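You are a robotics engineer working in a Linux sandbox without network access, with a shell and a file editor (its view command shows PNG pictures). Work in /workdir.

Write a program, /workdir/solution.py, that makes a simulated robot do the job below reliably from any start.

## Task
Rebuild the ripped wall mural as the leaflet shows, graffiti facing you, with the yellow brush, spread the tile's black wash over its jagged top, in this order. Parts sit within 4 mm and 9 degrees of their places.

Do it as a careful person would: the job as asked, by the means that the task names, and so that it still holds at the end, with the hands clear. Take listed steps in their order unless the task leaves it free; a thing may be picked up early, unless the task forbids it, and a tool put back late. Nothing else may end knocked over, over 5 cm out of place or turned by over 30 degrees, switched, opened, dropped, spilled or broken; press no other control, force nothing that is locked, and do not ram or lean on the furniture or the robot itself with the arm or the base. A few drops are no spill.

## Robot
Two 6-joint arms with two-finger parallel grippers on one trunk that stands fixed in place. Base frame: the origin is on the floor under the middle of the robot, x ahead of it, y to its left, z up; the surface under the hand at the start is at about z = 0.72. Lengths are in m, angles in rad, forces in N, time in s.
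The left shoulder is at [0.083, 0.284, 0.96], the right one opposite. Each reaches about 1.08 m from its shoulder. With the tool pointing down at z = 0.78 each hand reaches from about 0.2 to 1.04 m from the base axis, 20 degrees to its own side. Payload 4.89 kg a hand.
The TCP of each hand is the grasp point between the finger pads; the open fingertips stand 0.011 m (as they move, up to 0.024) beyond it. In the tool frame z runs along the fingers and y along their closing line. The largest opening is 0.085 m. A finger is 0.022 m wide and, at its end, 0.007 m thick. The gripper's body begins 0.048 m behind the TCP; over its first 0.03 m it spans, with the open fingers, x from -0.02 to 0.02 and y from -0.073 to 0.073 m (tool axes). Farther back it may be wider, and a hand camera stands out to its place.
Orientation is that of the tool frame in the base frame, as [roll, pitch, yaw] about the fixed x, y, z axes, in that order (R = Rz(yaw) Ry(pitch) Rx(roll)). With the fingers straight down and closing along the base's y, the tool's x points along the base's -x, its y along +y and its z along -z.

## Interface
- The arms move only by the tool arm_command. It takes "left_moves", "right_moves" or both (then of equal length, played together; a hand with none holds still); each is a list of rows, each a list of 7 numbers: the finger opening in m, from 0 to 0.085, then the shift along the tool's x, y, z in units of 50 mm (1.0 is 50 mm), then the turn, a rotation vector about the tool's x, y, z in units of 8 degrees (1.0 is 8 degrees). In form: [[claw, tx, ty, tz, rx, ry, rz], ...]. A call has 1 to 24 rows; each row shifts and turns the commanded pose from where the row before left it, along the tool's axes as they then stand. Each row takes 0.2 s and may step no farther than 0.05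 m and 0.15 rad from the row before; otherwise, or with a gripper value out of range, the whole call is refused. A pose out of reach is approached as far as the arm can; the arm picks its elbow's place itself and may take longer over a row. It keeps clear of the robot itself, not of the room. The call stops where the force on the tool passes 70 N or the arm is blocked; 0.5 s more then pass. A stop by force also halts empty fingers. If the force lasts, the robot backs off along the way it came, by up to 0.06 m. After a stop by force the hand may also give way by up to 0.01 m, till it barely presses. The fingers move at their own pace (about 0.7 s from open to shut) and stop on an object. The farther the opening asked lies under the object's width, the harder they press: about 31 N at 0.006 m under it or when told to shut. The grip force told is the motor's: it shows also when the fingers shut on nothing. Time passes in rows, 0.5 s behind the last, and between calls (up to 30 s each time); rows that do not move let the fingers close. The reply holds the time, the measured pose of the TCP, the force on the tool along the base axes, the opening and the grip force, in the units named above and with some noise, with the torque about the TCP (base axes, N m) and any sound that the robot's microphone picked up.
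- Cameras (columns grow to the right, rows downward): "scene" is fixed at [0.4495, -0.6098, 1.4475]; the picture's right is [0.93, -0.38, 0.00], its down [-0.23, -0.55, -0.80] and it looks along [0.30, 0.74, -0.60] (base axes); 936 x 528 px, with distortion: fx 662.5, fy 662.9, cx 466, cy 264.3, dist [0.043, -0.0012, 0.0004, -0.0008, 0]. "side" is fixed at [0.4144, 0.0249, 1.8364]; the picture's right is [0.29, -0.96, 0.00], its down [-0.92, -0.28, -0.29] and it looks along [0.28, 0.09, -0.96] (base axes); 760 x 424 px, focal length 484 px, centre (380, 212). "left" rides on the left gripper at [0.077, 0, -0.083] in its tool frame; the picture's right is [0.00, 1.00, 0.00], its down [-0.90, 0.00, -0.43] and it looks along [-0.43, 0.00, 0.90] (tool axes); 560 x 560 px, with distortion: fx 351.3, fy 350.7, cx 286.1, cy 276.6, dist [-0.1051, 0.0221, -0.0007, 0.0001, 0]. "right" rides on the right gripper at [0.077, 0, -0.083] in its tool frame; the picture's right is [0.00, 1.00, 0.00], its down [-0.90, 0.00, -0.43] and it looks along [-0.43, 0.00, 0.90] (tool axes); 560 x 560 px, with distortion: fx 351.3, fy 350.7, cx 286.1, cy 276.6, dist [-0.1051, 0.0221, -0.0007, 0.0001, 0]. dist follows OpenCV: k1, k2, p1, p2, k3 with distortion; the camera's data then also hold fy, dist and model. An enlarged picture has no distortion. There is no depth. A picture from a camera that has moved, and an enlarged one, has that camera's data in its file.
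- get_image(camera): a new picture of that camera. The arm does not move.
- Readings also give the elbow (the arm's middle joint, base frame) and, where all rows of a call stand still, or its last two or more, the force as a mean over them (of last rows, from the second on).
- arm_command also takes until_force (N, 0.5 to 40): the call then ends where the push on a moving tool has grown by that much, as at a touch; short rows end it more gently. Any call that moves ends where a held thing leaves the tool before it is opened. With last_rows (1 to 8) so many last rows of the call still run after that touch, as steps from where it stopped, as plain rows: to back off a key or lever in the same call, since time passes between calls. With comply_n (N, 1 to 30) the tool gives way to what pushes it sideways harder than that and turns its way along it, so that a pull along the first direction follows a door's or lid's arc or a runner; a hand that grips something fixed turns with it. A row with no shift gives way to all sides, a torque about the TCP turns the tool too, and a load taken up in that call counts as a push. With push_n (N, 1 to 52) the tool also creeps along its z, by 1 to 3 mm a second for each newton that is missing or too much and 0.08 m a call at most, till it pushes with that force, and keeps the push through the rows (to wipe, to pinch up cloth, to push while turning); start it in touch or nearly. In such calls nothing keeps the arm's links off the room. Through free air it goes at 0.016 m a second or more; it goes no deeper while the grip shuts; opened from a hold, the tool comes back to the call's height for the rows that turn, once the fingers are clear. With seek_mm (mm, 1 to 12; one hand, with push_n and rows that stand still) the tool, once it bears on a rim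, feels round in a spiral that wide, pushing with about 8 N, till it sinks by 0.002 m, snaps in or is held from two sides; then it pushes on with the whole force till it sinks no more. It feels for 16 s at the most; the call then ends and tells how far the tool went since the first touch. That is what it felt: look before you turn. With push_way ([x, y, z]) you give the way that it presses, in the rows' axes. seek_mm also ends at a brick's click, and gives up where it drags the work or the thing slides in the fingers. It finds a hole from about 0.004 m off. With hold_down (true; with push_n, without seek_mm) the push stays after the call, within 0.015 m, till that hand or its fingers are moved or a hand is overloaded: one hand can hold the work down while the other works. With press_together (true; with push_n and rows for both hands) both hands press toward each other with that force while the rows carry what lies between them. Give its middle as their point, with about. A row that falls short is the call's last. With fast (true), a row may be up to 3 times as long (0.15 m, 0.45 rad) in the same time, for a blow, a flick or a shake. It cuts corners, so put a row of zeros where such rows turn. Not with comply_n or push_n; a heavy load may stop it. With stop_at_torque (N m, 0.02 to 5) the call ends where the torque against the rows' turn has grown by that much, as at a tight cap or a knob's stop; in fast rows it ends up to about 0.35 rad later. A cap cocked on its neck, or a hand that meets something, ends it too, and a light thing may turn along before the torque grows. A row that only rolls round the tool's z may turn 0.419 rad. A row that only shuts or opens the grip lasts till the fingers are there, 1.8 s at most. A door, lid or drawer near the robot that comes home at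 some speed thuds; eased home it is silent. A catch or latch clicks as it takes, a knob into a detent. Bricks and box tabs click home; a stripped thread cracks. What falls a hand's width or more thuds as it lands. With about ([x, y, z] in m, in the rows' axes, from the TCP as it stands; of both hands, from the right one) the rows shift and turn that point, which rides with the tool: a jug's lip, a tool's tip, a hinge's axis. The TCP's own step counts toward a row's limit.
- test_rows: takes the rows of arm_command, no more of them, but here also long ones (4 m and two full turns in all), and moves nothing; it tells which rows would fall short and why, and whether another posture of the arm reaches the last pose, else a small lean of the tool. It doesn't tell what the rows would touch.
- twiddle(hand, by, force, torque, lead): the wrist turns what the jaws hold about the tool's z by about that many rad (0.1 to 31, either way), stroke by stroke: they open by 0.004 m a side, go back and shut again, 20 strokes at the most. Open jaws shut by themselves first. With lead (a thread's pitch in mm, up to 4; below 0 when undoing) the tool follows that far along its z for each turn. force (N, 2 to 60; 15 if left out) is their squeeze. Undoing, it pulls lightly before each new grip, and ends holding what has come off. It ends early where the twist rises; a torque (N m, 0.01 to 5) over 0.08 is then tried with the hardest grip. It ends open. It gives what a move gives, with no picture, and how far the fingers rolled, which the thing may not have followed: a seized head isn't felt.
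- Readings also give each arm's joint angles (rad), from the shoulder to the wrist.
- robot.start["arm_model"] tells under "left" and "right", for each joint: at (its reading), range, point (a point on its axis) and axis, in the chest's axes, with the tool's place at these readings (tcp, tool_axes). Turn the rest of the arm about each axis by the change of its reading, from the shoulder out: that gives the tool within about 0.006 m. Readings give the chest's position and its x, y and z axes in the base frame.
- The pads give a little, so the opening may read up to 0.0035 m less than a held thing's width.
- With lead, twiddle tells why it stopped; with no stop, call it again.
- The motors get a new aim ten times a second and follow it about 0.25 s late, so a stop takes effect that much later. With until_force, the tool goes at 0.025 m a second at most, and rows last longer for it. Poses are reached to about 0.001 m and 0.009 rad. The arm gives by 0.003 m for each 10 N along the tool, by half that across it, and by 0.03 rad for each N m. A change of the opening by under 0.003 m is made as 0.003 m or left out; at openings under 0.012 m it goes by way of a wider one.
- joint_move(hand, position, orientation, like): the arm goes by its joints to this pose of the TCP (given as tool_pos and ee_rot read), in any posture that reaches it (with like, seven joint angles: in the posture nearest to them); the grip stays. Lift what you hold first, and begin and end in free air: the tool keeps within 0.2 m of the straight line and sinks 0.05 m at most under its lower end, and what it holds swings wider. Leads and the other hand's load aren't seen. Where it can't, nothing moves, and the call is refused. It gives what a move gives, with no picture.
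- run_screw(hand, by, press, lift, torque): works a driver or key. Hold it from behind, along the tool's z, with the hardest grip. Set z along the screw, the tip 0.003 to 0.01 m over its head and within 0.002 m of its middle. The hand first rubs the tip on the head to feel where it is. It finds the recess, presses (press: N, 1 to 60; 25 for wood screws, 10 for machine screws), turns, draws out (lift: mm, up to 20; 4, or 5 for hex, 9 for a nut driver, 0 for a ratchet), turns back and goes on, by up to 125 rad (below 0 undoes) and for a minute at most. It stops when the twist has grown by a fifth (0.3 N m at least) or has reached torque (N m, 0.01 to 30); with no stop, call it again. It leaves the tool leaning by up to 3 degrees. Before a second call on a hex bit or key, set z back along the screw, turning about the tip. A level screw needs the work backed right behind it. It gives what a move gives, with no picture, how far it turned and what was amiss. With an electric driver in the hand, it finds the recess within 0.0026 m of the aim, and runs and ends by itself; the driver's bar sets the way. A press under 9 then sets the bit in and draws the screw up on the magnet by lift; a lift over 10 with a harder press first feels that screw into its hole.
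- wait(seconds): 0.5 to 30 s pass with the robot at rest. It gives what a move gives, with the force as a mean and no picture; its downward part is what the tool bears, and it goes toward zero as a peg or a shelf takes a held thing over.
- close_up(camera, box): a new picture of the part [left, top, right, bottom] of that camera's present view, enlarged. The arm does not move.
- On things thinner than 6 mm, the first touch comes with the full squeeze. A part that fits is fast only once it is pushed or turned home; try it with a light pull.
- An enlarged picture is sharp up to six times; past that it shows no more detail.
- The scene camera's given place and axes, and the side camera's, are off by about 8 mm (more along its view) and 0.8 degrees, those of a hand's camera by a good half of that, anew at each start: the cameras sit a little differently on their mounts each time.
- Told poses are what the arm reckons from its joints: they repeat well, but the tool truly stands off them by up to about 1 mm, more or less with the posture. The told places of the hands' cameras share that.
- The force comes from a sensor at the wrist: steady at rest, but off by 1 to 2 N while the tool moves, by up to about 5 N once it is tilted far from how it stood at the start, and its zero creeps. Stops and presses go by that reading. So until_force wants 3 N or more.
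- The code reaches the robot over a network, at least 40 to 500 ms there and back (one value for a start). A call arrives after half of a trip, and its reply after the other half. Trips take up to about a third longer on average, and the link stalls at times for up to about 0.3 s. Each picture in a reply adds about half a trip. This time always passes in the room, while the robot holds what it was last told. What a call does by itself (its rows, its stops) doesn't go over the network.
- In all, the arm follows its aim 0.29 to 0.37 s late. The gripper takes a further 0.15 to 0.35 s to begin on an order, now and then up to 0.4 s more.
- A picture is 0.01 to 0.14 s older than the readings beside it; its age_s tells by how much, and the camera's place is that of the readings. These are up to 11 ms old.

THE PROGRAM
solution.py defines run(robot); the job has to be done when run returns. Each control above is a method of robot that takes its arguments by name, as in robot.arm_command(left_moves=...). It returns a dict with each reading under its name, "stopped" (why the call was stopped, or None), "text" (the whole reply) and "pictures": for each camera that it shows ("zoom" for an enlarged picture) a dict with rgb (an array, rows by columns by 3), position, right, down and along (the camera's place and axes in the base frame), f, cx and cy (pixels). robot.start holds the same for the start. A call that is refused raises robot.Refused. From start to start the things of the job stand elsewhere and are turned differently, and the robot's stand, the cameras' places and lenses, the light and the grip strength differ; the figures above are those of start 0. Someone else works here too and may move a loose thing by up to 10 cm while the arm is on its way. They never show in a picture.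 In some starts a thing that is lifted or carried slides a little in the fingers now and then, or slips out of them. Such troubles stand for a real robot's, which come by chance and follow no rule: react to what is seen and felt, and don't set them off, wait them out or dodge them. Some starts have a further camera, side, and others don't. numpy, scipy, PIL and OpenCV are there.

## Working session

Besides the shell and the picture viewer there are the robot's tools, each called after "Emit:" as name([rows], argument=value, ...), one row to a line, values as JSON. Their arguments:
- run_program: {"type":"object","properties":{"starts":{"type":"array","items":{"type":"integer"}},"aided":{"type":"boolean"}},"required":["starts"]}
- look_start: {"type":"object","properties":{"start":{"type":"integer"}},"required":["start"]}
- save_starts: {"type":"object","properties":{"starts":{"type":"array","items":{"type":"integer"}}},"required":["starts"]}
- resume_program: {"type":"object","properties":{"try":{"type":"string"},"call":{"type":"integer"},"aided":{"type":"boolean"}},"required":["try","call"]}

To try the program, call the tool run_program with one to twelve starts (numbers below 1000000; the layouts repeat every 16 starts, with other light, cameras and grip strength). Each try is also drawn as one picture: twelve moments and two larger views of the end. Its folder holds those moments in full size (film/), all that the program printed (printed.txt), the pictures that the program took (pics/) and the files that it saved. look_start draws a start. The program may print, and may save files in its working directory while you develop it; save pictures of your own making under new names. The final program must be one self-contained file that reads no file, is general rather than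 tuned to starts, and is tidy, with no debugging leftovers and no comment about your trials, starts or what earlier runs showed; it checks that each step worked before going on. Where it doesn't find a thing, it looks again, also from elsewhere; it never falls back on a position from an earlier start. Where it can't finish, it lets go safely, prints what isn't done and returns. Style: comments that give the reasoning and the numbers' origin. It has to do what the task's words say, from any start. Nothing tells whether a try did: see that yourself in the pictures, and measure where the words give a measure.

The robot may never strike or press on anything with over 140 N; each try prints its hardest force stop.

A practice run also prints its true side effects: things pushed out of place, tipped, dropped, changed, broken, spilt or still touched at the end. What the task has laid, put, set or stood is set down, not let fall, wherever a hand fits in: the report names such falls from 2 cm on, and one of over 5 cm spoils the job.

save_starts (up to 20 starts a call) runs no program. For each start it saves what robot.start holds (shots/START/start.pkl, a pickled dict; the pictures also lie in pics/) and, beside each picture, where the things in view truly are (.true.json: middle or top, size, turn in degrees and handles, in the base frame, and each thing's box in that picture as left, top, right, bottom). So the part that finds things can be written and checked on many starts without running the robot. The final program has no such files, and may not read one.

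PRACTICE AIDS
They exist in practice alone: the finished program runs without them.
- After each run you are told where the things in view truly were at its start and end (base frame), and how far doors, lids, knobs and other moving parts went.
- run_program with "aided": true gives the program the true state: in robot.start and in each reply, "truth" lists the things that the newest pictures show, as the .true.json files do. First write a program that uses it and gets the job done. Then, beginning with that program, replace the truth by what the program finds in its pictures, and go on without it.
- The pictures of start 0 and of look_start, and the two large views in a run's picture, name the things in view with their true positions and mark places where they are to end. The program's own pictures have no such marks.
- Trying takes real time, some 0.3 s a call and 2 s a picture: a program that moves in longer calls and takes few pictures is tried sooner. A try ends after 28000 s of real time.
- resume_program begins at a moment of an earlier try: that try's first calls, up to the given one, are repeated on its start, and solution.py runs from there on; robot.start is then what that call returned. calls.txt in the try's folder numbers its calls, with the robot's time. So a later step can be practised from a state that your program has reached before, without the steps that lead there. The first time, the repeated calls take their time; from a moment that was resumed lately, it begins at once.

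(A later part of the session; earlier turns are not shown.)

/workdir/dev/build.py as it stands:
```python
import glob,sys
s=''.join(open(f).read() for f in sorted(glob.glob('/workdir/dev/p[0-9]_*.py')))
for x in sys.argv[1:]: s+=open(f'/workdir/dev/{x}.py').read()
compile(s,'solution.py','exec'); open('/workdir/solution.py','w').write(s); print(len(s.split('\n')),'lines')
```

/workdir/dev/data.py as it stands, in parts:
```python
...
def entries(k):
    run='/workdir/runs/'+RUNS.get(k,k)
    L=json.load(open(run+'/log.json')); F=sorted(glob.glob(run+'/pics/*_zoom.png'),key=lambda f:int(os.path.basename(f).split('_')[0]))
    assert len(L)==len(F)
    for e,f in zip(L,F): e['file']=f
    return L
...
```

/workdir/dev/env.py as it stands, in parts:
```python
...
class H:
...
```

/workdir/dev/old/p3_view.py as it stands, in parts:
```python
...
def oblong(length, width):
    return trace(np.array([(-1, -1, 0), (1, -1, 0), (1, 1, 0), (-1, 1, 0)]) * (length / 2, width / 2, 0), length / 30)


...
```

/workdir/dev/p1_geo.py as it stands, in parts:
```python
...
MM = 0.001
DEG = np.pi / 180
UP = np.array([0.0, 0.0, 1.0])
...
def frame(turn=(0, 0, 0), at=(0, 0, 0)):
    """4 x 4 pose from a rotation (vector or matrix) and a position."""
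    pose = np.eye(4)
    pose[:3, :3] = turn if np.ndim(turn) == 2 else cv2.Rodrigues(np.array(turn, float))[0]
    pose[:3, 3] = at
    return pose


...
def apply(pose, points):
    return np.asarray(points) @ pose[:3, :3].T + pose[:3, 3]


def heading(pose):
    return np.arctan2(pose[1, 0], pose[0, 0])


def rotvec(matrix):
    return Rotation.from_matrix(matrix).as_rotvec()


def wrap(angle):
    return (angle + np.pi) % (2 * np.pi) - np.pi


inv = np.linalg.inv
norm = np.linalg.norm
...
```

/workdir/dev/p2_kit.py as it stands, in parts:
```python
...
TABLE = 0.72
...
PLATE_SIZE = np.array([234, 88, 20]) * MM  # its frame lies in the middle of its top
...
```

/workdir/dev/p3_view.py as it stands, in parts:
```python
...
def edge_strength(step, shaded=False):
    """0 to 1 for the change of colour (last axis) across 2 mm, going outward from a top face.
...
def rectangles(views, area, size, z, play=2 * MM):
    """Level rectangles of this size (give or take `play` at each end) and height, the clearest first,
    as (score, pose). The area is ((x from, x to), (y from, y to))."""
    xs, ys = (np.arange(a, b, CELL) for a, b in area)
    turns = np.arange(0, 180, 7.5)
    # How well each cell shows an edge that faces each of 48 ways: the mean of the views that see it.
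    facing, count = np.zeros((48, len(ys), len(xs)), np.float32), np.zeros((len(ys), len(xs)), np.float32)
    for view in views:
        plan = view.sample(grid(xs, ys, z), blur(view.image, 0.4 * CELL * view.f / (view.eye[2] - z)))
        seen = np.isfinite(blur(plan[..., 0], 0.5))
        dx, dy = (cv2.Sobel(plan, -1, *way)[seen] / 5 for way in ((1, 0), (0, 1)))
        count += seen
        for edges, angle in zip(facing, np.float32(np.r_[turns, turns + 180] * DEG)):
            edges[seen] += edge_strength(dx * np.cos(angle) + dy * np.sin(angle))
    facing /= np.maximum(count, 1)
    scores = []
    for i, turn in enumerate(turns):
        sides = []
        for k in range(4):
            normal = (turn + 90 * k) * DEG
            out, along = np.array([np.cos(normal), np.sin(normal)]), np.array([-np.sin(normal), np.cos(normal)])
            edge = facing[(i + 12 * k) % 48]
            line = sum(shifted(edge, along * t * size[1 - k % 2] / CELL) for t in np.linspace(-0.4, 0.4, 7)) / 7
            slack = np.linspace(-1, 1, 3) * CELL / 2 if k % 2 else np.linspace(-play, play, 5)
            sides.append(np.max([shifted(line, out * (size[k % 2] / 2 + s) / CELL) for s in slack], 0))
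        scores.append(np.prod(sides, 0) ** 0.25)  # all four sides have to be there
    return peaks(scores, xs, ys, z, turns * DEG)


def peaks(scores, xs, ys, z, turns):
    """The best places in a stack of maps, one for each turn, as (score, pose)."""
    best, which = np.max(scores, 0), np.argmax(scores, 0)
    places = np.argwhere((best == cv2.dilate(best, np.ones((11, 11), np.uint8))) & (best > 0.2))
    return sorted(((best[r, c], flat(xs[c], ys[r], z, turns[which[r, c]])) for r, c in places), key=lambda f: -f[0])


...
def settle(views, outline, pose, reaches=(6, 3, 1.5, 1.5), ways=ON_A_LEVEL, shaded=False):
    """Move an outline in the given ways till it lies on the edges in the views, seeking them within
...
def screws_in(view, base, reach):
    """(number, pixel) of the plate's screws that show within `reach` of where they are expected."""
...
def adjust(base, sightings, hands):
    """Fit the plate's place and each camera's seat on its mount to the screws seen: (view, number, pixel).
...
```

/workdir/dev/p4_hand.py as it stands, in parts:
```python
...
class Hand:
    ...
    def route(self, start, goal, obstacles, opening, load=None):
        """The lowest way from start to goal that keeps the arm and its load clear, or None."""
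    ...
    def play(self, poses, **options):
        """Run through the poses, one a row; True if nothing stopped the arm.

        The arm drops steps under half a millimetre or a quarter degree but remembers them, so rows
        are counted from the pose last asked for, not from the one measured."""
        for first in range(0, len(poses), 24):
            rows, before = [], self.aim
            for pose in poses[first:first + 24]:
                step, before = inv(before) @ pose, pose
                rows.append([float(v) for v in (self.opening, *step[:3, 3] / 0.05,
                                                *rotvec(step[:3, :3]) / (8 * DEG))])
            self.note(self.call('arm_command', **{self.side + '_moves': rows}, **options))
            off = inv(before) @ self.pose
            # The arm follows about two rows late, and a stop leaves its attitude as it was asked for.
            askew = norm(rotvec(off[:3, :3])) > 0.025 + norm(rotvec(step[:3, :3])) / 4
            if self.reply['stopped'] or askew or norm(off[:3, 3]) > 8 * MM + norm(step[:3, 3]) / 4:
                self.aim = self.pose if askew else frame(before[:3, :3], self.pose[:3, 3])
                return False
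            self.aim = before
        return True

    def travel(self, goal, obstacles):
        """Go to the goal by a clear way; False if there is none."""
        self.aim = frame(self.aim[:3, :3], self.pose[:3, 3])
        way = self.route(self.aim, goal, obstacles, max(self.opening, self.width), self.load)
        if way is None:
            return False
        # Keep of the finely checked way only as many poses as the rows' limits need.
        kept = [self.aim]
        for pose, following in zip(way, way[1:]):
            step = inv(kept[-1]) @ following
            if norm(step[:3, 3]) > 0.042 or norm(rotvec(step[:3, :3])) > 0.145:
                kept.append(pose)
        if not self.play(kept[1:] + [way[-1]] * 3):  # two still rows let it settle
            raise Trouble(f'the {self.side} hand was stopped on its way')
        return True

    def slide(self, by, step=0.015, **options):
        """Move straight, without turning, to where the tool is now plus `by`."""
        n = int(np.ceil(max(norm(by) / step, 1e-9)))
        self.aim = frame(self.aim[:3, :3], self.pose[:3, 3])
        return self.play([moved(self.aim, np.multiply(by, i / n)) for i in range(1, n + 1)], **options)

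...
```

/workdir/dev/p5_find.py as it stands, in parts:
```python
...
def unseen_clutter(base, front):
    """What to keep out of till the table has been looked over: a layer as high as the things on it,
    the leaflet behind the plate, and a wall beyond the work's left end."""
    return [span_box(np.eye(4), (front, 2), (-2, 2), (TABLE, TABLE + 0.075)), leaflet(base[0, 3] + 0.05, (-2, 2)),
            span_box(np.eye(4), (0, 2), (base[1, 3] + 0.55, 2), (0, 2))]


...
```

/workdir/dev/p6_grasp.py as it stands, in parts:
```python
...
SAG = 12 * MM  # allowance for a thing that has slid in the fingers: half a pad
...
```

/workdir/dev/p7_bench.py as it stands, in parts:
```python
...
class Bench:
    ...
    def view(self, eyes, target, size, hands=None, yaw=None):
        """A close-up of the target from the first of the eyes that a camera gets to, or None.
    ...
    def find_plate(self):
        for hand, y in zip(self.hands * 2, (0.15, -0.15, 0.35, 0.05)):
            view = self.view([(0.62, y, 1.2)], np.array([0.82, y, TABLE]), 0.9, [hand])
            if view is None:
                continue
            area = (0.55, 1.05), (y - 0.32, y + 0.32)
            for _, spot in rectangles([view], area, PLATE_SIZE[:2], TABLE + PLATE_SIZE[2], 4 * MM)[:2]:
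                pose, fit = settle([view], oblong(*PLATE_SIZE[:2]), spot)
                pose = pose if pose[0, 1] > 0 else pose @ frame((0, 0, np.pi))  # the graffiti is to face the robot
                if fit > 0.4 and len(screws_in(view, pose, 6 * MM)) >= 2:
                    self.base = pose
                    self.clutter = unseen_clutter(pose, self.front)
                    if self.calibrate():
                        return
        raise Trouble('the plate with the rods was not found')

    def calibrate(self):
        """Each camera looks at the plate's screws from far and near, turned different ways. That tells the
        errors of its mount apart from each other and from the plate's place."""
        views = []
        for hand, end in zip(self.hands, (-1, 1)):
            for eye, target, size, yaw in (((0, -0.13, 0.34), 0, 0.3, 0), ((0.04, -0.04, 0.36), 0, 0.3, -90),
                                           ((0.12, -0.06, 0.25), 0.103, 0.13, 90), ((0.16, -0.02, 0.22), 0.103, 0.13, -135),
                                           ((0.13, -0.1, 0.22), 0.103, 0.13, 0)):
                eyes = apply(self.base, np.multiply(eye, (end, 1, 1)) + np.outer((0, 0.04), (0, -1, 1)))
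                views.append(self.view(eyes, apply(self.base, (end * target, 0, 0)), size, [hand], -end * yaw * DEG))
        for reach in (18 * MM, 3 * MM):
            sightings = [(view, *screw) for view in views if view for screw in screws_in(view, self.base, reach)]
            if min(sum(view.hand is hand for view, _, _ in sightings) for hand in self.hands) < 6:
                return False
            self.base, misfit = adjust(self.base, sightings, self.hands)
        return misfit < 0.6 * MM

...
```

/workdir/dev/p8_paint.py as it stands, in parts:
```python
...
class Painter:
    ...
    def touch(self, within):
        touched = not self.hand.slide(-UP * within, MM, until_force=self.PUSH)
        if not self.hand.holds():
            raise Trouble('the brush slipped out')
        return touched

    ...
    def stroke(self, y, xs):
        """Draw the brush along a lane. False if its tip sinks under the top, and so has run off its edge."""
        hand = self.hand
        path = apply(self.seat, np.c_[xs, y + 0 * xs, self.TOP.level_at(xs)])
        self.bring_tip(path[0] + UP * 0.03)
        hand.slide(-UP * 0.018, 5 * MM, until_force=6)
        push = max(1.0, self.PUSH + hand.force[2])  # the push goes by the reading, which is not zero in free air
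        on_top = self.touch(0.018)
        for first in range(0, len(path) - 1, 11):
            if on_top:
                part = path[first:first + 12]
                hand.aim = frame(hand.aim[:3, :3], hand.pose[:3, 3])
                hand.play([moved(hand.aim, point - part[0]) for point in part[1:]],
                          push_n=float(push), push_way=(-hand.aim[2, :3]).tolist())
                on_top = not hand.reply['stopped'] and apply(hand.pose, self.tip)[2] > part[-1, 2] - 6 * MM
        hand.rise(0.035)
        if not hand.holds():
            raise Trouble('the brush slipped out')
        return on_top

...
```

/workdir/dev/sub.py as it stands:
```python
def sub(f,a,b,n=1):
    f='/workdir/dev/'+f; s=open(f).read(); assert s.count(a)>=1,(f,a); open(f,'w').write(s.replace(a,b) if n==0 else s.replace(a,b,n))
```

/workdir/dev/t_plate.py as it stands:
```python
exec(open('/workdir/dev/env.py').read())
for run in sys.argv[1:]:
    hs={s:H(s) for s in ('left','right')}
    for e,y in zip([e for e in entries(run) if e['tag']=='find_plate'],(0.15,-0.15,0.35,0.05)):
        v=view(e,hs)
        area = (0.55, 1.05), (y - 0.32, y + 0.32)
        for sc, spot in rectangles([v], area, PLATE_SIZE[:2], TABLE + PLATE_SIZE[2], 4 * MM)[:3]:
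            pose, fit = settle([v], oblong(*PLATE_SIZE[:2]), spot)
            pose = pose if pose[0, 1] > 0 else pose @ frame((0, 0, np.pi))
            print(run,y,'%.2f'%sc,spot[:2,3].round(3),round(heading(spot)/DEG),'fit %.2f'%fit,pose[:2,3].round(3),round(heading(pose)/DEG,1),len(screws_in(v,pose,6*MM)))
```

```bash
cd /workdir && cat > dev/att.py <<'E'
import json,sys,numpy as np
from scipy.spatial.transform import Rotation as R
C=json.load(open(sys.argv[1]+'/calls.json'))
cmd={}; pos={}
for c in C:
    r=c['rep']; kw=c['kw']
    if c['k']!='arm_command': continue
    side='left' if 'left_moves' in kw else 'right'
    m=R.from_euler('xyz',r[side+'_ee_rot'])
    if side not in cmd: cmd[side]=m; pos[side]=np.array(r[side+'_tool_pos']); continue
    p=pos[side].copy()
    for row in kw[side+'_moves']:
        p+=cmd[side].apply(np.array(row[1:4])*.05)
        cmd[side]=cmd[side]*R.from_rotvec(np.array(row[4:])*8*np.pi/180)
    pos[side]=np.array(r[side+'_tool_pos'])
    if int(sys.argv[2])<=c['n']<=int(sys.argv[3]):
        print(c['n'],c['tag'][-22:],side[0],len(kw[side+'_moves']),[k for k in kw if 'moves' not in k and k!='push_way'] or '','att',np.degrees((m*cmd[side].inv()).as_rotvec()).round(2),'pos',((pos[side]-p)*1000).round(1),r[side+'_torque'],(r['stopped'] or '')[:18])
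E
python3 dev/att.py runs/020_start5 225 345; python3 - <<'E'
import json
C=json.load(open('/workdir/runs/020_start5/calls.json'))
for n in (261,266): print(C[n-1]['rep']['text'])
E
```

```text
225 :small view_face:small r 7  att [-0.03 -0.36  0.14] pos [-0.1 -0.4 -0.3] [0.16, 0.09, 0.02] 
227 jagged close_in:jagged r 14  att [ 0.12 -0.34  0.3 ] pos [ 0.2 -0.7 -1.3] [0.1, 0.02, 0.0] 
228 jagged close_in:jagged l 17  att [-0.2  -0.08  0.18] pos [0.9 0.9 2.4] [-0.14, -0.08, 0.02] 
230 jagged close_in:jagged l 1  att [-0.2  -0.08  0.34] pos [-0.1 -0.4 -0.2] [-0.07, -0.11, 0.03] 
231 jagged close_in:jagged l 11 ['until_force'] att [-0.2  -0.08  0.34] pos [ 0.5 -0.4  0. ] [-0.15, -0.11, 0.03] 
233 build:jagged l 1  att [-0.2  -0.08  0.34] pos [0.  0.  0.2] [-0.16, -0.1, 0.03] 
234 build:jagged l 1  att [-0.2  -0.08  0.34] pos [0. 0. 0.] [-0.15, -0.11, 0.03] 
235 build:jagged l 1  att [-0.2  -0.08  0.34] pos [0. 0. 0.] [-0.11, -0.1, 0.03] 
236 build:jagged l 5  att [-0.2  -0.08  0.34] pos [-0.3 -0.2 -0.7] [-0.15, -0.1, 0.02] 
237 build:jagged mount l 24  att [-0.16 -0.11  0.3 ] pos [0.5 1.2 0.6] [-0.12, -0.04, 0.0] 
238 build:jagged mount l 6  att [-0.13 -0.05  0.36] pos [ 0.3 -0.5  0.8] [-0.12, -0.08, 0.02] 
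239 build:jagged mount l 6  att [-0.13 -0.05  0.36] pos [ 0.2 -0.6 -0.3] [-0.13, -0.1, 0.03] 
240 build:jagged mount l 18 ['until_force'] att [-0.13 -0.18  0.36] pos [0.4 0.3 0.6] [-0.09, -0.16, -0.01] 
241 build:jagged mount l 1 ['until_force'] att [-0.13 -0.35  0.31] pos [-0.3 -0.   0.2] [-0.04, -0.21, -0.08] 
242 build:jagged mount l 19 ['until_force'] att [-0.24 -0.12  0.42] pos [ 0.4 -0.3  5.6] [-0.16, -0.14, 0.0] stopped in row 17 
243 build:jagged mount l 1  att [-0.24 -0.12  0.42] pos [-1.  -0.3 -0. ] [-0.12, -0.08, 0.03] 
244 build:jagged mount l 3  att [-0.24 -0.12  0.42] pos [0.6 0.3 0. ] [-0.11, -0.1, 0.01] 
245 agged view_face:jagged l 7  att [-0.53 -0.03  0.28] pos [-0.3 -0.6  0.3] [-0.09, -0.2, -0.02] 
247 paint close_in:brush l 24  att [-0.34  0.01  0.54] pos [ 0.3 -1.4 -0.2] [-0.33, -0.26, 0.17] 
248 paint close_in:brush l 4  att [-0.41 -0.04  0.49] pos [ 0.5  0.7 -0. ] [-0.31, -0.29, 0.21] 
250 paint close_in:brush l 1  att [-0.41 -0.04  0.21] pos [-0.4 -0.6 -0.2] [-0.35, -0.22, 0.18] 
251 paint close_in:brush l 11 ['until_force'] att [-0.41 -0.04  0.21] pos [ 0.3 -0.4 -0.4] [-0.29, -0.3, 0.23] 
253 paint l 1  att [-0.3  -0.09  0.21] pos [-0.  0.  0.] [-0.3, -0.28, 0.21] 
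254 paint l 5  att [-0.3  -0.09  0.21] pos [ 0.5  0.  -0.2] [-0.38, -0.22, 0.18] 
255 paint brightness l 20  att [-0.31 -0.16  0.46] pos [-0.8  2.6  0.3] [-0.09, -0.23, -0.08] 
257 paint dip l 11  att [-0.27 -0.05  0.51] pos [ 1.6 -2.1  1.7] [-0.08, -0.16, -0.06] 
260 paint dip l 10  att [-0.27 -0.05  0.51] pos [ 0.3  0.3 -0.1] [-0.05, -0.12, 0.01] 
261 paint dip l 24 ['until_force'] att [-0.27 -0.16  0.51] pos [ 0.7 -0.3  9.4] [-0.09, -0.15, -0.04] stopped in row 19 
262 paint dip l 4  att [-0.27 -0.05  0.51] pos [ 0.   0.4 -0.7] [-0.05, -0.15, -0.05] 
263 paint stroke l 18  att [-0.27 -0.16  0.51] pos [-2.3  2.5 -1.4] [-0.04, -0.15, -0.02] 
264 paint stroke l 4 ['until_force'] att [-0.27 -0.16  0.51] pos [-0.2 -0.1 -0.2] [-0.05, -0.17, -0.02] 
265 paint stroke l 18 ['until_force'] att [-0.27 -0.16  0.51] pos [ 0.3 -0.1  8.6] [-0.07, -0.19, -0.02] stopped in row 14 
266 paint stroke l 11 ['push_n'] att [-0.04 -0.16  0.47] pos [ 0.6  0.3 -0.5] [0.1, -0.23, -0.03] 
267 paint stroke l 11 ['push_n'] att [-0.23 -0.16  0.49] pos [ 0.1 -0.7  0.9] [-0.08, -0.21, -0.07] 
268 paint stroke l 11 ['push_n'] att [-0.15 -0.16  0.58] pos [ 0.5  0.1 -1.4] [0.04, -0.16, -0.02] 
269 paint stroke l 11 ['push_n'] att [-0.08 -0.27  0.49] pos [ 0.2  0.5 -1.1] [0.08, -0.23, 0.0] 
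270 paint stroke l 11 ['push_n'] att [-0.34 -0.16  0.42] pos [-0.5 -0.5  5.5] [-0.11, -0.18, -0.06] 
271 paint stroke l 2  att [-0.31 -0.05  0.46] pos [ 0.5  0.1 -0.3] [-0.06, -0.27, -0.03] 
272 paint stroke l 7  att [-0.27 -0.16  0.51] pos [-1.3  0.4 -0.2] [-0.08, -0.15, -0.02] 
273 paint stroke l 4 ['until_force'] att [-0.27 -0.16  0.51] pos [ 0.6 -1.2  0.5] [-0.04, -0.15, 0.01] 
274 paint stroke l 18 ['until_force'] att [-0.27 -0.16  0.51] pos [ 0.8 -0.   6.6] [-0.04, -0.22, 0.01] stopped in row 15 
275 paint stroke l 11 ['push_n'] att [-0.04 -0.27  0.47] pos [ 0.1  0.7 -0.5] [0.07, -0.23, -0.05] 
276 paint stroke l 11 ['push_n'] att [-0.31 -0.05  0.35] pos [0.6 0.2 0. ] [-0.04, -0.14, -0.03] 
277 paint stroke l 11 ['push_n'] att [-0.31 -0.05  0.46] pos [-0.4 -0.8 -1.3] [-0.14, -0.17, -0.07] 
278 paint stroke l 11 ['push_n'] att [ 0.05 -0.22  0.57] pos [ 0.1  1.  -0.6] [0.09, -0.23, -0.02] 
279 paint stroke l 11 ['push_n'] att [-0.27 -0.05  0.51] pos [ 0.7 -0.9  4.3] [-0.08, -0.19, -0.04] 
280 paint stroke l 2  att [-0.27 -0.05  0.51] pos [0.3 0.2 0.8] [-0.05, -0.24, -0.01] 
281 paint stroke l 7  att [-0.42 -0.16  0.34] pos [-1.7  0.5 -0.6] [-0.05, -0.15, 0.0] 
282 paint stroke l 4 ['until_force'] att [-0.42 -0.16  0.34] pos [ 0.  -0.  -0.3] [-0.06, -0.2, 0.0] 
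283 paint stroke l 18 ['until_force'] att [-0.42 -0.16  0.34] pos [0.6 0.1 7.5] [-0.1, -0.22, -0.05] stopped in row 14 
284 paint stroke l 11 ['push_n'] att [-0.15 -0.22  0.35] pos [ 0.5  0.4 -0.4] [0.1, -0.22, -0.04] 
285 paint stroke l 11 ['push_n'] att [-0.42 -0.11  0.34] pos [ 0.2 -0.8  0.1] [-0.05, -0.16, -0.03] 
286 paint stroke l 11 ['push_n'] att [-0.42 -0.11  0.34] pos [ 0.3 -0.1 -1.5] [-0.11, -0.15, -0.08] 
287 paint stroke l 11 ['push_n'] att [-0.15 -0.22  0.46] pos [ 0.3  0.9 -0.9] [0.07, -0.21, -0.04] 
288 paint stroke l 11 ['push_n'] att [-0.42 -0.16  0.34] pos [ 0.4 -0.7  4.7] [-0.09, -0.17, -0.04] 
289 paint stroke l 2  att [-0.42 -0.16  0.34] pos [-0.6  0.1  1. ] [-0.08, -0.16, -0.04] 
290 paint brightness l 5  att [-0.42 -0.16  0.34] pos [ 0.1  0.  -1. ] [-0.06, -0.18, -0.03] 
292 paint dip l 11  att [-0.42 -0.16  0.34] pos [ 1.4 -2.2  1.4] [-0.08, -0.17, -0.04] 
295 paint dip l 10  att [-0.42 -0.16  0.34] pos [ 0.3 -0.4  0.6] [-0.09, -0.19, -0.05] 
296 paint dip l 24 ['until_force'] att [-0.42 -0.22  0.34] pos [ 0.1 -0.2 11.8] [-0.08, -0.25, -0.04] stopped in row 16 
297 paint dip l 3  att [-0.42 -0.16  0.34] pos [-0.2  0.8  0.3] [-0.09, -0.23, -0.07] 
298 paint stroke l 15  att [-0.42 -0.16  0.34] pos [-1.4  1.7 -1.4] [-0.09, -0.21, -0.07] 
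299 paint stroke l 4 ['until_force'] att [-0.42 -0.16  0.34] pos [ 0.1 -0.1 -0.1] [-0.07, -0.18, -0.03] 
300 paint stroke l 18 ['until_force'] att [-0.5  -0.16  0.37] pos [ 0.3 -0.1 11.3] [-0.09, -0.19, -0.03] stopped in row 10 
301 paint stroke l 11 ['push_n'] att [-1.34 -0.35  0.12] pos [-1.  -2.2 -4.8] [-0.48, -0.24, -0.06] 
302 paint stroke l 11 ['push_n'] att [-0.8  -0.28  0.31] pos [0.4 2.1 0.4] [-0.23, -0.21, -0.05] 
303 paint stroke l 11 ['push_n'] att [-0.8  -0.34  0.31] pos [-0.5 -1.1  1.1] [-0.26, -0.21, -0.04] 
304 paint stroke l 11 ['push_n'] att [-0.76 -0.34  0.24] pos [-0.1  0.3  0.5] [-0.19, -0.24, 0.0] 
305 paint stroke l 11 ['push_n'] att [-0.42 -0.16  0.34] pos [0.3 1.1 0.4] [-0.07, -0.21, -0.02] 
306 paint stroke l 2  att [-0.42 -0.16  0.34] pos [-0.4 -0.2 -0.3] [-0.09, -0.25, -0.07] 
307 paint stroke l 5  att [-0.42 -0.16  0.34] pos [ 1.5 -0.3  0.2] [-0.1, -0.17, -0.07] 
308 paint stroke l 4 ['until_force'] att [-0.42 -0.16  0.34] pos [-0.1  0.2  0.5] [-0.08, -0.19, -0.02] 
309 paint stroke l 18 ['until_force'] att [-0.5  -0.16  0.37] pos [ 0.  -0.5  4.6] [-0.09, -0.21, -0.02] stopped in row 17 
310 paint stroke l 11 ['push_n'] att [-1.49 -0.47  0.12] pos [-0.1 -1.6 -2.3] [-0.54, -0.32, -0.08] 
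311 paint stroke l 11 ['push_n'] att [-0.88 -0.29  0.34] pos [-0.7  1.   0.7] [-0.3, -0.22, -0.05] 
312 paint stroke l 11 ['push_n'] att [-0.69 -0.22  0.27] pos [0.1 0.4 0.5] [-0.23, -0.28, -0.08] 
313 paint stroke l 11 ['push_n'] att [-0.76 -0.34  0.24] pos [-0.2  0.3  0.4] [-0.22, -0.24, -0.03] 
314 paint stroke l 11 ['push_n'] att [-0.69 -0.28  0.27] pos [-0.1 -0.4 -0.4] [-0.18, -0.23, -0.02] 
315 paint stroke l 2  att [-0.42 -0.05  0.34] pos [ 0.7  1.3 -0.3] [-0.1, -0.23, -0.08] 
316 paint stroke l 5  att [-0.34 -0.21  0.13] pos [ 0.7 -0.5  0.1] [-0.13, -0.18, -0.11] 
317 paint stroke l 4 ['until_force'] att [-0.34 -0.1   0.13] pos [-0.1 -0.3  0.5] [-0.07, -0.24, -0.04] 
318 paint stroke l 18 ['until_force'] att [-0.42 -0.15  0.16] pos [ 0.1 -0.3  9.8] [-0.14, -0.22, -0.08] stopped in row 11 
319 paint stroke l 11 ['push_n'] att [-0.69 -0.38  0.26] pos [-0.5  0.  -4.4] [-0.24, -0.33, -0.08] 
320 paint stroke l 11 ['push_n'] att [-0.73 -0.26  0.22] pos [-0.4  0.  -0.1] [-0.3, -0.25, -0.06] 
321 paint stroke l 11 ['push_n'] att [-0.69 -0.26  0.04] pos [0.4 0.  0.6] [-0.2, -0.3, -0.02] 
322 paint stroke l 11 ['push_n'] att [-0.5  -0.15  0.13] pos [-0.3  0.8 -0.3] [-0.19, -0.21, -0.08] 
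323 paint stroke l 11 ['push_n'] att [-0.34 -0.1   0.25] pos [ 0.1 -0.2 -0.1] [-0.05, -0.19, -0.01] 
324 paint stroke l 2  att [-0.34 -0.1   0.13] pos [-0.3 -0.3 -0.6] [-0.08, -0.22, -0.05] 
325 paint brightness l 5  att [-0.34 -0.21  0.13] pos [0.2 0.2 0.6] [-0.06, -0.2, -0.03] 
327 paint dip l 11  att [-0.34 -0.21  0.13] pos [ 2.2 -1.7  1. ] [-0.09, -0.22, -0.06] 
330 paint dip l 9  att [-0.34 -0.21  0.13] pos [ 0.4 -0.   0.1] [-0.08, -0.2, -0.04] 
331 paint dip l 24 ['until_force'] att [-0.34 -0.21  0.25] pos [ 0.7 -0.7 11.3] [-0.12, -0.23, -0.05] stopped in row 17 
332 paint dip l 4  att [-0.26 -0.1   0.22] pos [-0.5  0.6 -0.3] [-0.07, -0.22, -0.07] 
333 paint stroke l 18  att [-0.34 -0.21  0.13] pos [-1.8  1.3 -1.5] [-0.08, -0.2, -0.04] 
334 paint stroke l 4 ['until_force'] att [-0.34 -0.21  0.13] pos [-0.1 -0.5  0.4] [-0.1, -0.18, -0.05] 
335 paint stroke l 18 ['until_force'] att [-0.35 -0.27  0.19] pos [0.8 0.3 0.7] [-0.09, -0.2, -0.08] 
336 paint stroke l 2  att [-0.34 -0.1   0.13] pos [-0.2  0.2 -0.9] [-0.09, -0.24, -0.07] 
337 paint dip l 14  att [-0.34 -0.21  0.13] pos [ 3.  -2.1  1.2] [-0.09, -0.22, -0.05] 
340 paint dip l 9  att [-0.34 -0.21  0.13] pos [0.4 0.6 0.2] [-0.1, -0.26, -0.05] 
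341 paint dip l 24 ['until_force'] att [-0.34 -0.21  0.13] pos [-0.  -0.9 11.8] [-0.12, -0.22, -0.07] stopped in row 16 
342 paint dip l 4  att [-0.26 -0.1   0.22] pos [ 0.3  0.9 -0.2] [-0.08, -0.22, -0.07] 
343 paint stroke l 18  att [-0.34 -0.21  0.13] pos [-1.6  1.6 -2.3] [-0.08, -0.22, -0.06] 
344 paint stroke l 4 ['until_force'] att [-0.34 -0.21  0.13] pos [ 0.1 -0.4 -0. ] [-0.11, -0.14, -0.07] 
345 paint stroke l 18 ['until_force'] att [-0.35 -0.27  0.13] pos [0.4 0.  2.1] [-0.07, -0.2, -0.03] 
t: 610.8
left_tool_pos: [0.6391, -0.2497, 0.8143]
left_ee_rot: [-3.135, 0.838, -3.126]
left_contact_force: [-2.1, 1.0, 1.9]
left_torque: [-0.09, -0.15, -0.04]
left_gripper_width: 0.0133
left_grip_force: 22.7
left_joint angles: [0.862, 1.091, 0.0, 1.134, 2.848, 2.173, 0.674]
left_elbow: [0.3002, 0.1291, 1.156]
right_tool_pos: [0.4208, -0.5008, 1.0786]
right_ee_rot: [3.14, 0.004, -3.136]
right_contact_force: [0.5, -0.7, -0.6]
right_torque: [0.1, 0.05, 0.0]
right_gripper_width: 0.0527
right_grip_force: 0.0
right_joint angles: [-0.593, -0.351, 0.0, 2.019, 1.67, 1.567, -0.599]
right_elbow: [-0.057, -0.333, 1.3591]
left joints allow a turn about the tool's z of: [3.665, -2.269]
chest position: [0.0001, 0.0, 0.96]
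chest axes: [[1.0, 0.0, 0.0], [0.0, 1.0, 0.0], [0.0, 0.0, 1.0]]
stopped in row 19 (left hand): the force on the tool changed by as much as was asked; the commanded pose now lies on the row's line, as far along as the tool got
t: 625.5
left_tool_pos: [0.8095, 0.0763, 0.9612]
left_ee_rot: [-3.141, 0.838, -3.131]
left_contact_force: [-2.8, 3.1, 4.1]
left_torque: [0.1, -0.23, -0.03]
left_gripper_width: 0.0133
left_grip_force: 22.9
left_joint angles: [0.344, 0.691, 0.0, 1.527, 3.025, 1.831, 0.243]
left_elbow: [0.313, 0.322, 1.2869]
right_tool_pos: [0.4207, -0.5008, 1.0787]
right_ee_rot: [3.14, 0.004, -3.136]
right_contact_force: [0.0, -0.6, -0.3]
right_torque: [0.08, 0.0, 0.01]
right_gripper_width: 0.0527
right_grip_force: 0.0
right_joint angles: [-0.593, -0.351, 0.0, 2.019, 1.67, 1.567, -0.599]
right_elbow: [-0.057, -0.3319, 1.3588]
left joints allow a turn about the tool's z of: [3.316, -2.793]
chest position: [-0.0, 0.0, 0.96]
chest axes: [[1.0, 0.0, 0.0001], [0.0, 1.0, -0.0001], [-0.0001, 0.0001, 1.0]]
```

```bash
cd /workdir/dev && python3 - <<'E'
from sub import sub
sub('p4_hand.py','''            off = inv(before) @ self.pose
            # The arm follows about two rows late, and a stop leaves its attitude as it was asked for.
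            askew = norm(rotvec(off[:3, :3])) > 0.025 + norm(rotvec(step[:3, :3])) / 4
            if self.reply['stopped'] or askew or norm(off[:3, 3]) > 8 * MM + norm(step[:3, 3]) / 4:
                self.aim = self.pose if askew else frame(before[:3, :3], self.pose[:3, 3])
                return False
            self.aim = before
        return True
''','''            # The arm follows about two rows late. Rows that don't turn leave the attitude aimed at as it
            # was, however a load bends the wrist.
            off, turning = inv(before) @ self.pose, np.abs(rows)[:, 4:].max() > 1e-6
            askew = turning and angle(off) > 0.025 + angle(step) / 4
            if self.reply['stopped'] or askew or norm(off[:3, 3]) > 8 * MM + norm(step[:3, 3]) / 4:
                self.aim = self.pose if askew else frame(before[:3, :3], self.pose[:3, 3])
                return False
            self.aim = before
        return True
''')
sub('p4_hand.py','''        self.aim = frame(self.aim[:3, :3], self.pose[:3, 3])
        way = self.route(''','''        # In free air the tool is within 0.009 rad of its aim; twice that means that a stop has moved the aim.
        astray = angle(inv(self.aim) @ self.pose) > 0.018
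        self.aim = self.pose if astray else frame(self.aim[:3, :3], self.pose[:3, 3])
        way = self.route(''')
sub('p4_hand.py',"norm(rotvec(step[:3, :3])) > 0.145","angle(step) > 0.145")
sub('p1_geo.py','''def wrap(angle):
    return (angle + np.pi) % (2 * np.pi) - np.pi
''','''def angle(pose):
    return norm(rotvec(pose[:3, :3]))


def wrap(turn):
    return (turn + np.pi) % (2 * np.pi) - np.pi
''')
sub('p3_view.py','''    turns = np.arange(0, 180, 7.5)
    # How well each cell shows an edge that faces each of 48 ways: the mean of the views that see it.
    facing, count = np.zeros((48, len(ys), len(xs)), np.float32), np.zeros((len(ys), len(xs)), np.float32)
''','''    quarter = 12 * max(1, round(size[0] / 0.09))  # turns tried in a quarter circle: the ends move 5 mm each time
    turns = np.arange(4 * quarter) * np.pi / 2 / quarter
    # How well each cell shows an edge that faces each of these ways: the mean of the views that see it.
    facing, count = np.zeros((len(turns), len(ys), len(xs)), np.float32), np.zeros((len(ys), len(xs)), np.float32)
''')
sub('p3_view.py','''        for edges, angle in zip(facing, np.float32(np.r_[turns, turns + 180] * DEG)):
            edges[seen] += edge_strength(dx * np.cos(angle) + dy * np.sin(angle))
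''','''        for edges, turn in zip(facing, np.float32(turns)):
            edges[seen] += edge_strength(dx * np.cos(turn) + dy * np.sin(turn))
''')
sub('p3_view.py','''    for i, turn in enumerate(turns):
        sides = []
        for k in range(4):
            normal = (turn + 90 * k) * DEG
            out, along = np.array([np.cos(normal), np.sin(normal)]), np.array([-np.sin(normal), np.cos(normal)])
            edge = facing[(i + 12 * k) % 48]
''','''    for i in range(2 * quarter):
        sides = []
        for k in range(4):
            edge, normal = facing[(i + quarter * k) % len(turns)], turns[i] + k * np.pi / 2
            out, along = np.array([np.cos(normal), np.sin(normal)]), np.array([-np.sin(normal), np.cos(normal)])
''')
sub('p3_view.py',"return peaks(scores, xs, ys, z, turns * DEG)","return peaks(scores, xs, ys, z, turns)")
sub('p7_bench.py','''            for _, spot in rectangles([view], area, PLATE_SIZE[:2], TABLE + PLATE_SIZE[2], 4 * MM)[:2]:
                pose, fit = settle([view], oblong(*PLATE_SIZE[:2]), spot)
                pose = pose if pose[0, 1] > 0 else pose @ frame((0, 0, np.pi))  # the graffiti is to face the robot
                if fit > 0.4 and len(screws_in(view, pose, 6 * MM)) >= 2:
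                    self.base = pose
                    self.clutter = unseen_clutter(pose, self.front)
                    if self.calibrate():
                        return
''','''            for score, spot in rectangles([view], area, PLATE_SIZE[:2], TABLE + PLATE_SIZE[2], 4 * MM)[:1]:
                if score > 0.6:  # the plate scores about 0.8, chance edges under 0.5
                    pose = settle([view], oblong(*PLATE_SIZE[:2]), spot)[0]
                    # The graffiti is to face the robot.
                    self.base = pose if pose[0, 1] > 0 else pose @ frame((0, 0, np.pi))
                    self.clutter = unseen_clutter(self.base, self.front)
                    if self.calibrate():
                        return
''')
sub('p8_paint.py','''        hand.slide(-UP * 0.018, 5 * MM, until_force=6)
''','''        hand.slide(path[0] + UP * SAG - apply(hand.pose, self.tip), 5 * MM, until_force=6)
''')
sub('p8_paint.py',"on_top = self.touch(0.018)","on_top = self.touch(2 * SAG)")
E
cd /workdir; grep -n "angle" dev/p*.py | grep -v "angles\|rectangle"; python3 dev/t_plate.py 020_start8 020_start4 | head -30
cat > dev/t_screws.py <<'E'
exec(open('/workdir/dev/env.py').read())
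runs=sorted(os.path.basename(r) for r in glob.glob('/workdir/runs/*') if os.path.exists(r+'/log.json') and os.path.basename(r)[:3]>=sys.argv[1])
for run in runs:
    E=[e for e in entries(run) if 'calibrate' in e['tag']]
    if not E: continue
    hs={s:H(s) for s in ('left','right')}
    V=[view(e,hs) for e in E[:10]]; base=np.array(E[0]['base'])
    out=[]
    for reach in (18*MM,3*MM):
        S=[(v,*s) for v in V for s in screws_in(v,base,reach)]
        out.append(''.join(str(sum(s[0] is v for s in S)) for v in V))
        base,mis=adjust(base,S,list(hs.values()))
    print(run,out,'misfit %.2f'%(mis*1000),base[:2,3].round(4),round(heading(base)/DEG,2))
E
python3 dev/t_screws.py 017; cat dev/t_cal.py
```

```text
dev/p1_geo.py:54:def angle(pose):
dev/p2_kit.py:139:        # A rounded end draws no sharp line, so an end counts by the angle of its corner.
dev/p4_hand.py:74:        """For N tool poses: spare reach, the last joint's angle, and the frames (x ahead, y across)
dev/p4_hand.py:151:            askew = turning and angle(off) > 0.025 + angle(step) / 4
dev/p4_hand.py:161:        astray = angle(inv(self.aim) @ self.pose) > 0.018
dev/p4_hand.py:170:            if norm(step[:3, 3]) > 0.042 or angle(step) > 0.145:
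020_start8 0.15 0.79 [0.818 0.07 ] 90 fit 0.60 [0.817 0.073] -90.4 0
020_start8 0.15 0.40 [0.818 0.018] 90 fit 0.39 [0.817 0.015] -90.2 0
020_start8 0.15 0.37 [0.818 0.206] 90 fit 0.29 [0.816 0.202] -88.8 0
020_start8 -0.15 0.46 [0.964 0.   ] 82 fit 0.44 [0.962 0.004] -97.6 0
020_start8 -0.15 0.42 [ 0.788 -0.364] 178 fit 0.37 [ 0.785 -0.364] -1.7 0
020_start8 -0.15 0.39 [ 0.654 -0.262] 97 fit 0.26 [ 0.652 -0.266] -85.2 0
020_start8 0.35 0.33 [0.988 0.198] 82 fit 0.41 [0.988 0.193] -98.0 0
020_start8 0.35 0.31 [0.828 0.322] 70 fit 0.13 [0.828 0.321] -110.8 0
020_start8 0.35 0.30 [0.87  0.248] 167 fit 0.10 [0.868 0.246] -12.1 0
020_start8 0.05 0.84 [0.814 0.074] 90 fit 0.73 [0.813 0.072] -89.8 1
020_start8 0.05 0.43 [0.814 0.026] 90 fit 0.49 [0.814 0.026] -89.8 0
020_start8 0.05 0.42 [0.814 0.124] 90 fit 0.46 [0.813 0.124] -89.7 0
020_start4 0.15 0.84 [0.816 0.024] 90 fit 0.67 [0.816 0.02 ] -90.2 1
020_start4 0.15 0.39 [0.818 0.068] 90 fit 0.47 [0.816 0.071] -90.0 0
020_start4 0.15 0.33 [0.816 0.104] 90 fit 0.39 [0.816 0.106] -89.9 0
020_start4 -0.15 0.82 [0.818 0.018] 90 fit 0.60 [0.819 0.015] -89.6 0
020_start4 -0.15 0.35 [ 0.644 -0.186] 95 fit 0.24 [ 0.643 -0.181] -86.4 0
020_start4 -0.15 0.33 [ 1.004 -0.008] 95 fit 0.44 [ 1.008 -0.012] -84.5 0
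020_start4 0.35 0.37 [0.986 0.176] 95 fit 0.40 [0.989 0.178] -85.2 0
020_start4 0.35 0.33 [0.872 0.228] 15 fit 0.22 [0.876 0.228] -165.6 0
020_start4 0.35 0.30 [0.736 0.19 ] 15 fit 0.13 [0.739 0.191] -163.4 0
020_start4 0.05 0.86 [0.82  0.012] 90 fit 0.67 [0.82  0.016] -89.8 2
020_start4 0.05 0.41 [ 0.822 -0.032] 90 fit 0.42 [ 0.821 -0.035] -89.7 0
020_start4 0.05 0.39 [0.894 0.038] 0 fit 0.21 [0.893 0.039] -178.5 0
018_start0 ['4422244222', '4422244222'] misfit 0.42 [0.82   0.0699] -89.98
019_start1 ['4422244022', '4422244222'] misfit 0.39 [0.8198 0.0195] -90.04
019_start2 ['4322244222', '4322244222'] misfit 0.38 [0.8192 0.0209] -90.01
020_start11 ['4422244222', '4422244222'] misfit 0.37 [0.8191 0.0204] -89.9
020_start4 ['4422244222', '4422244222'] misfit 0.38 [0.8196 0.0201] -90.07
020_start5 ['4422244222', '4422244222'] misfit 0.39 [0.8185 0.0203] -90.05
from env import *
os.makedirs('dev/cal',exist_ok=True)
for k in range(16):
    E=entries(k); hs={s:H(s) for s in ('left','right')}; T=true_base(E); t0=time.time()
    v=view(E[1],hs); R=rectangles([v],((0.6,1.0),(-0.15,0.4)),PLATE_SIZE[:2],0.74,4*MM); t1=time.time()
    base,sc=settle([v],oblong(*PLATE_SIZE[:2]),R[0][1]); 
    if base[1,0]>0: base=base@frame((0,0,np.pi))
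    d0=(base[:2,3]-T[:2,3])*1000
    V=[view(e,hs) for e in E if e['tag']=='cal']
    S=[(v,i,p) for v in V for i,p in screws_in(v,base,0.018)]
    base,typ=adjust(base,S,list(hs.values())); n1=len(S)
    S=[(v,i,p) for v in V for i,p in screws_in(v,base,0.003)]
    base,typ=adjust(base,S,list(hs.values())); d1=(base[:2,3]-T[:2,3])*1000; n2=len(S)
    V=[view(e,hs) for e in E if e['tag'].split()[0] in ('cal','survey','wide0','insp0','insp1','insp2','carried','placed','hover')]
    S=[(v,i,p) for v in V for i,p in screws_in(v,base,0.003)]
    base,typ2=adjust(base,S,list(hs.values()))
    print(k,[round(float(r[0]),2) for r in R[:3]],'%.2f'%sc,d0.round(1),n1,n2,'typ %.2f'%(typ*1000),d1.round(1),'|',len(S),'%.2f'%(typ2*1000),((base[:2,3]-T[:2,3])*1000).round(1),'%.2f'%(heading(base)/DEG+90),*[(h.mount_error[:3,3]*1000).round(1) for h in hs.values()],'t %.1f'%(t1-t0))
    pickle.dump(dict(base=base,**{s:h.mount_error for s,h in hs.items()}),open(f'dev/cal/{k}.pkl','wb'))
```

```bash
cd /workdir/dev && python3 - <<'E'
from sub import sub
sub('p7_bench.py',"        return misfit < 0.6 * MM","        return misfit < 0.9 * MM  # three times what a screw is placed to")
E
cd /workdir && python3 dev/build.py spy
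```

```text
1705 lines
```

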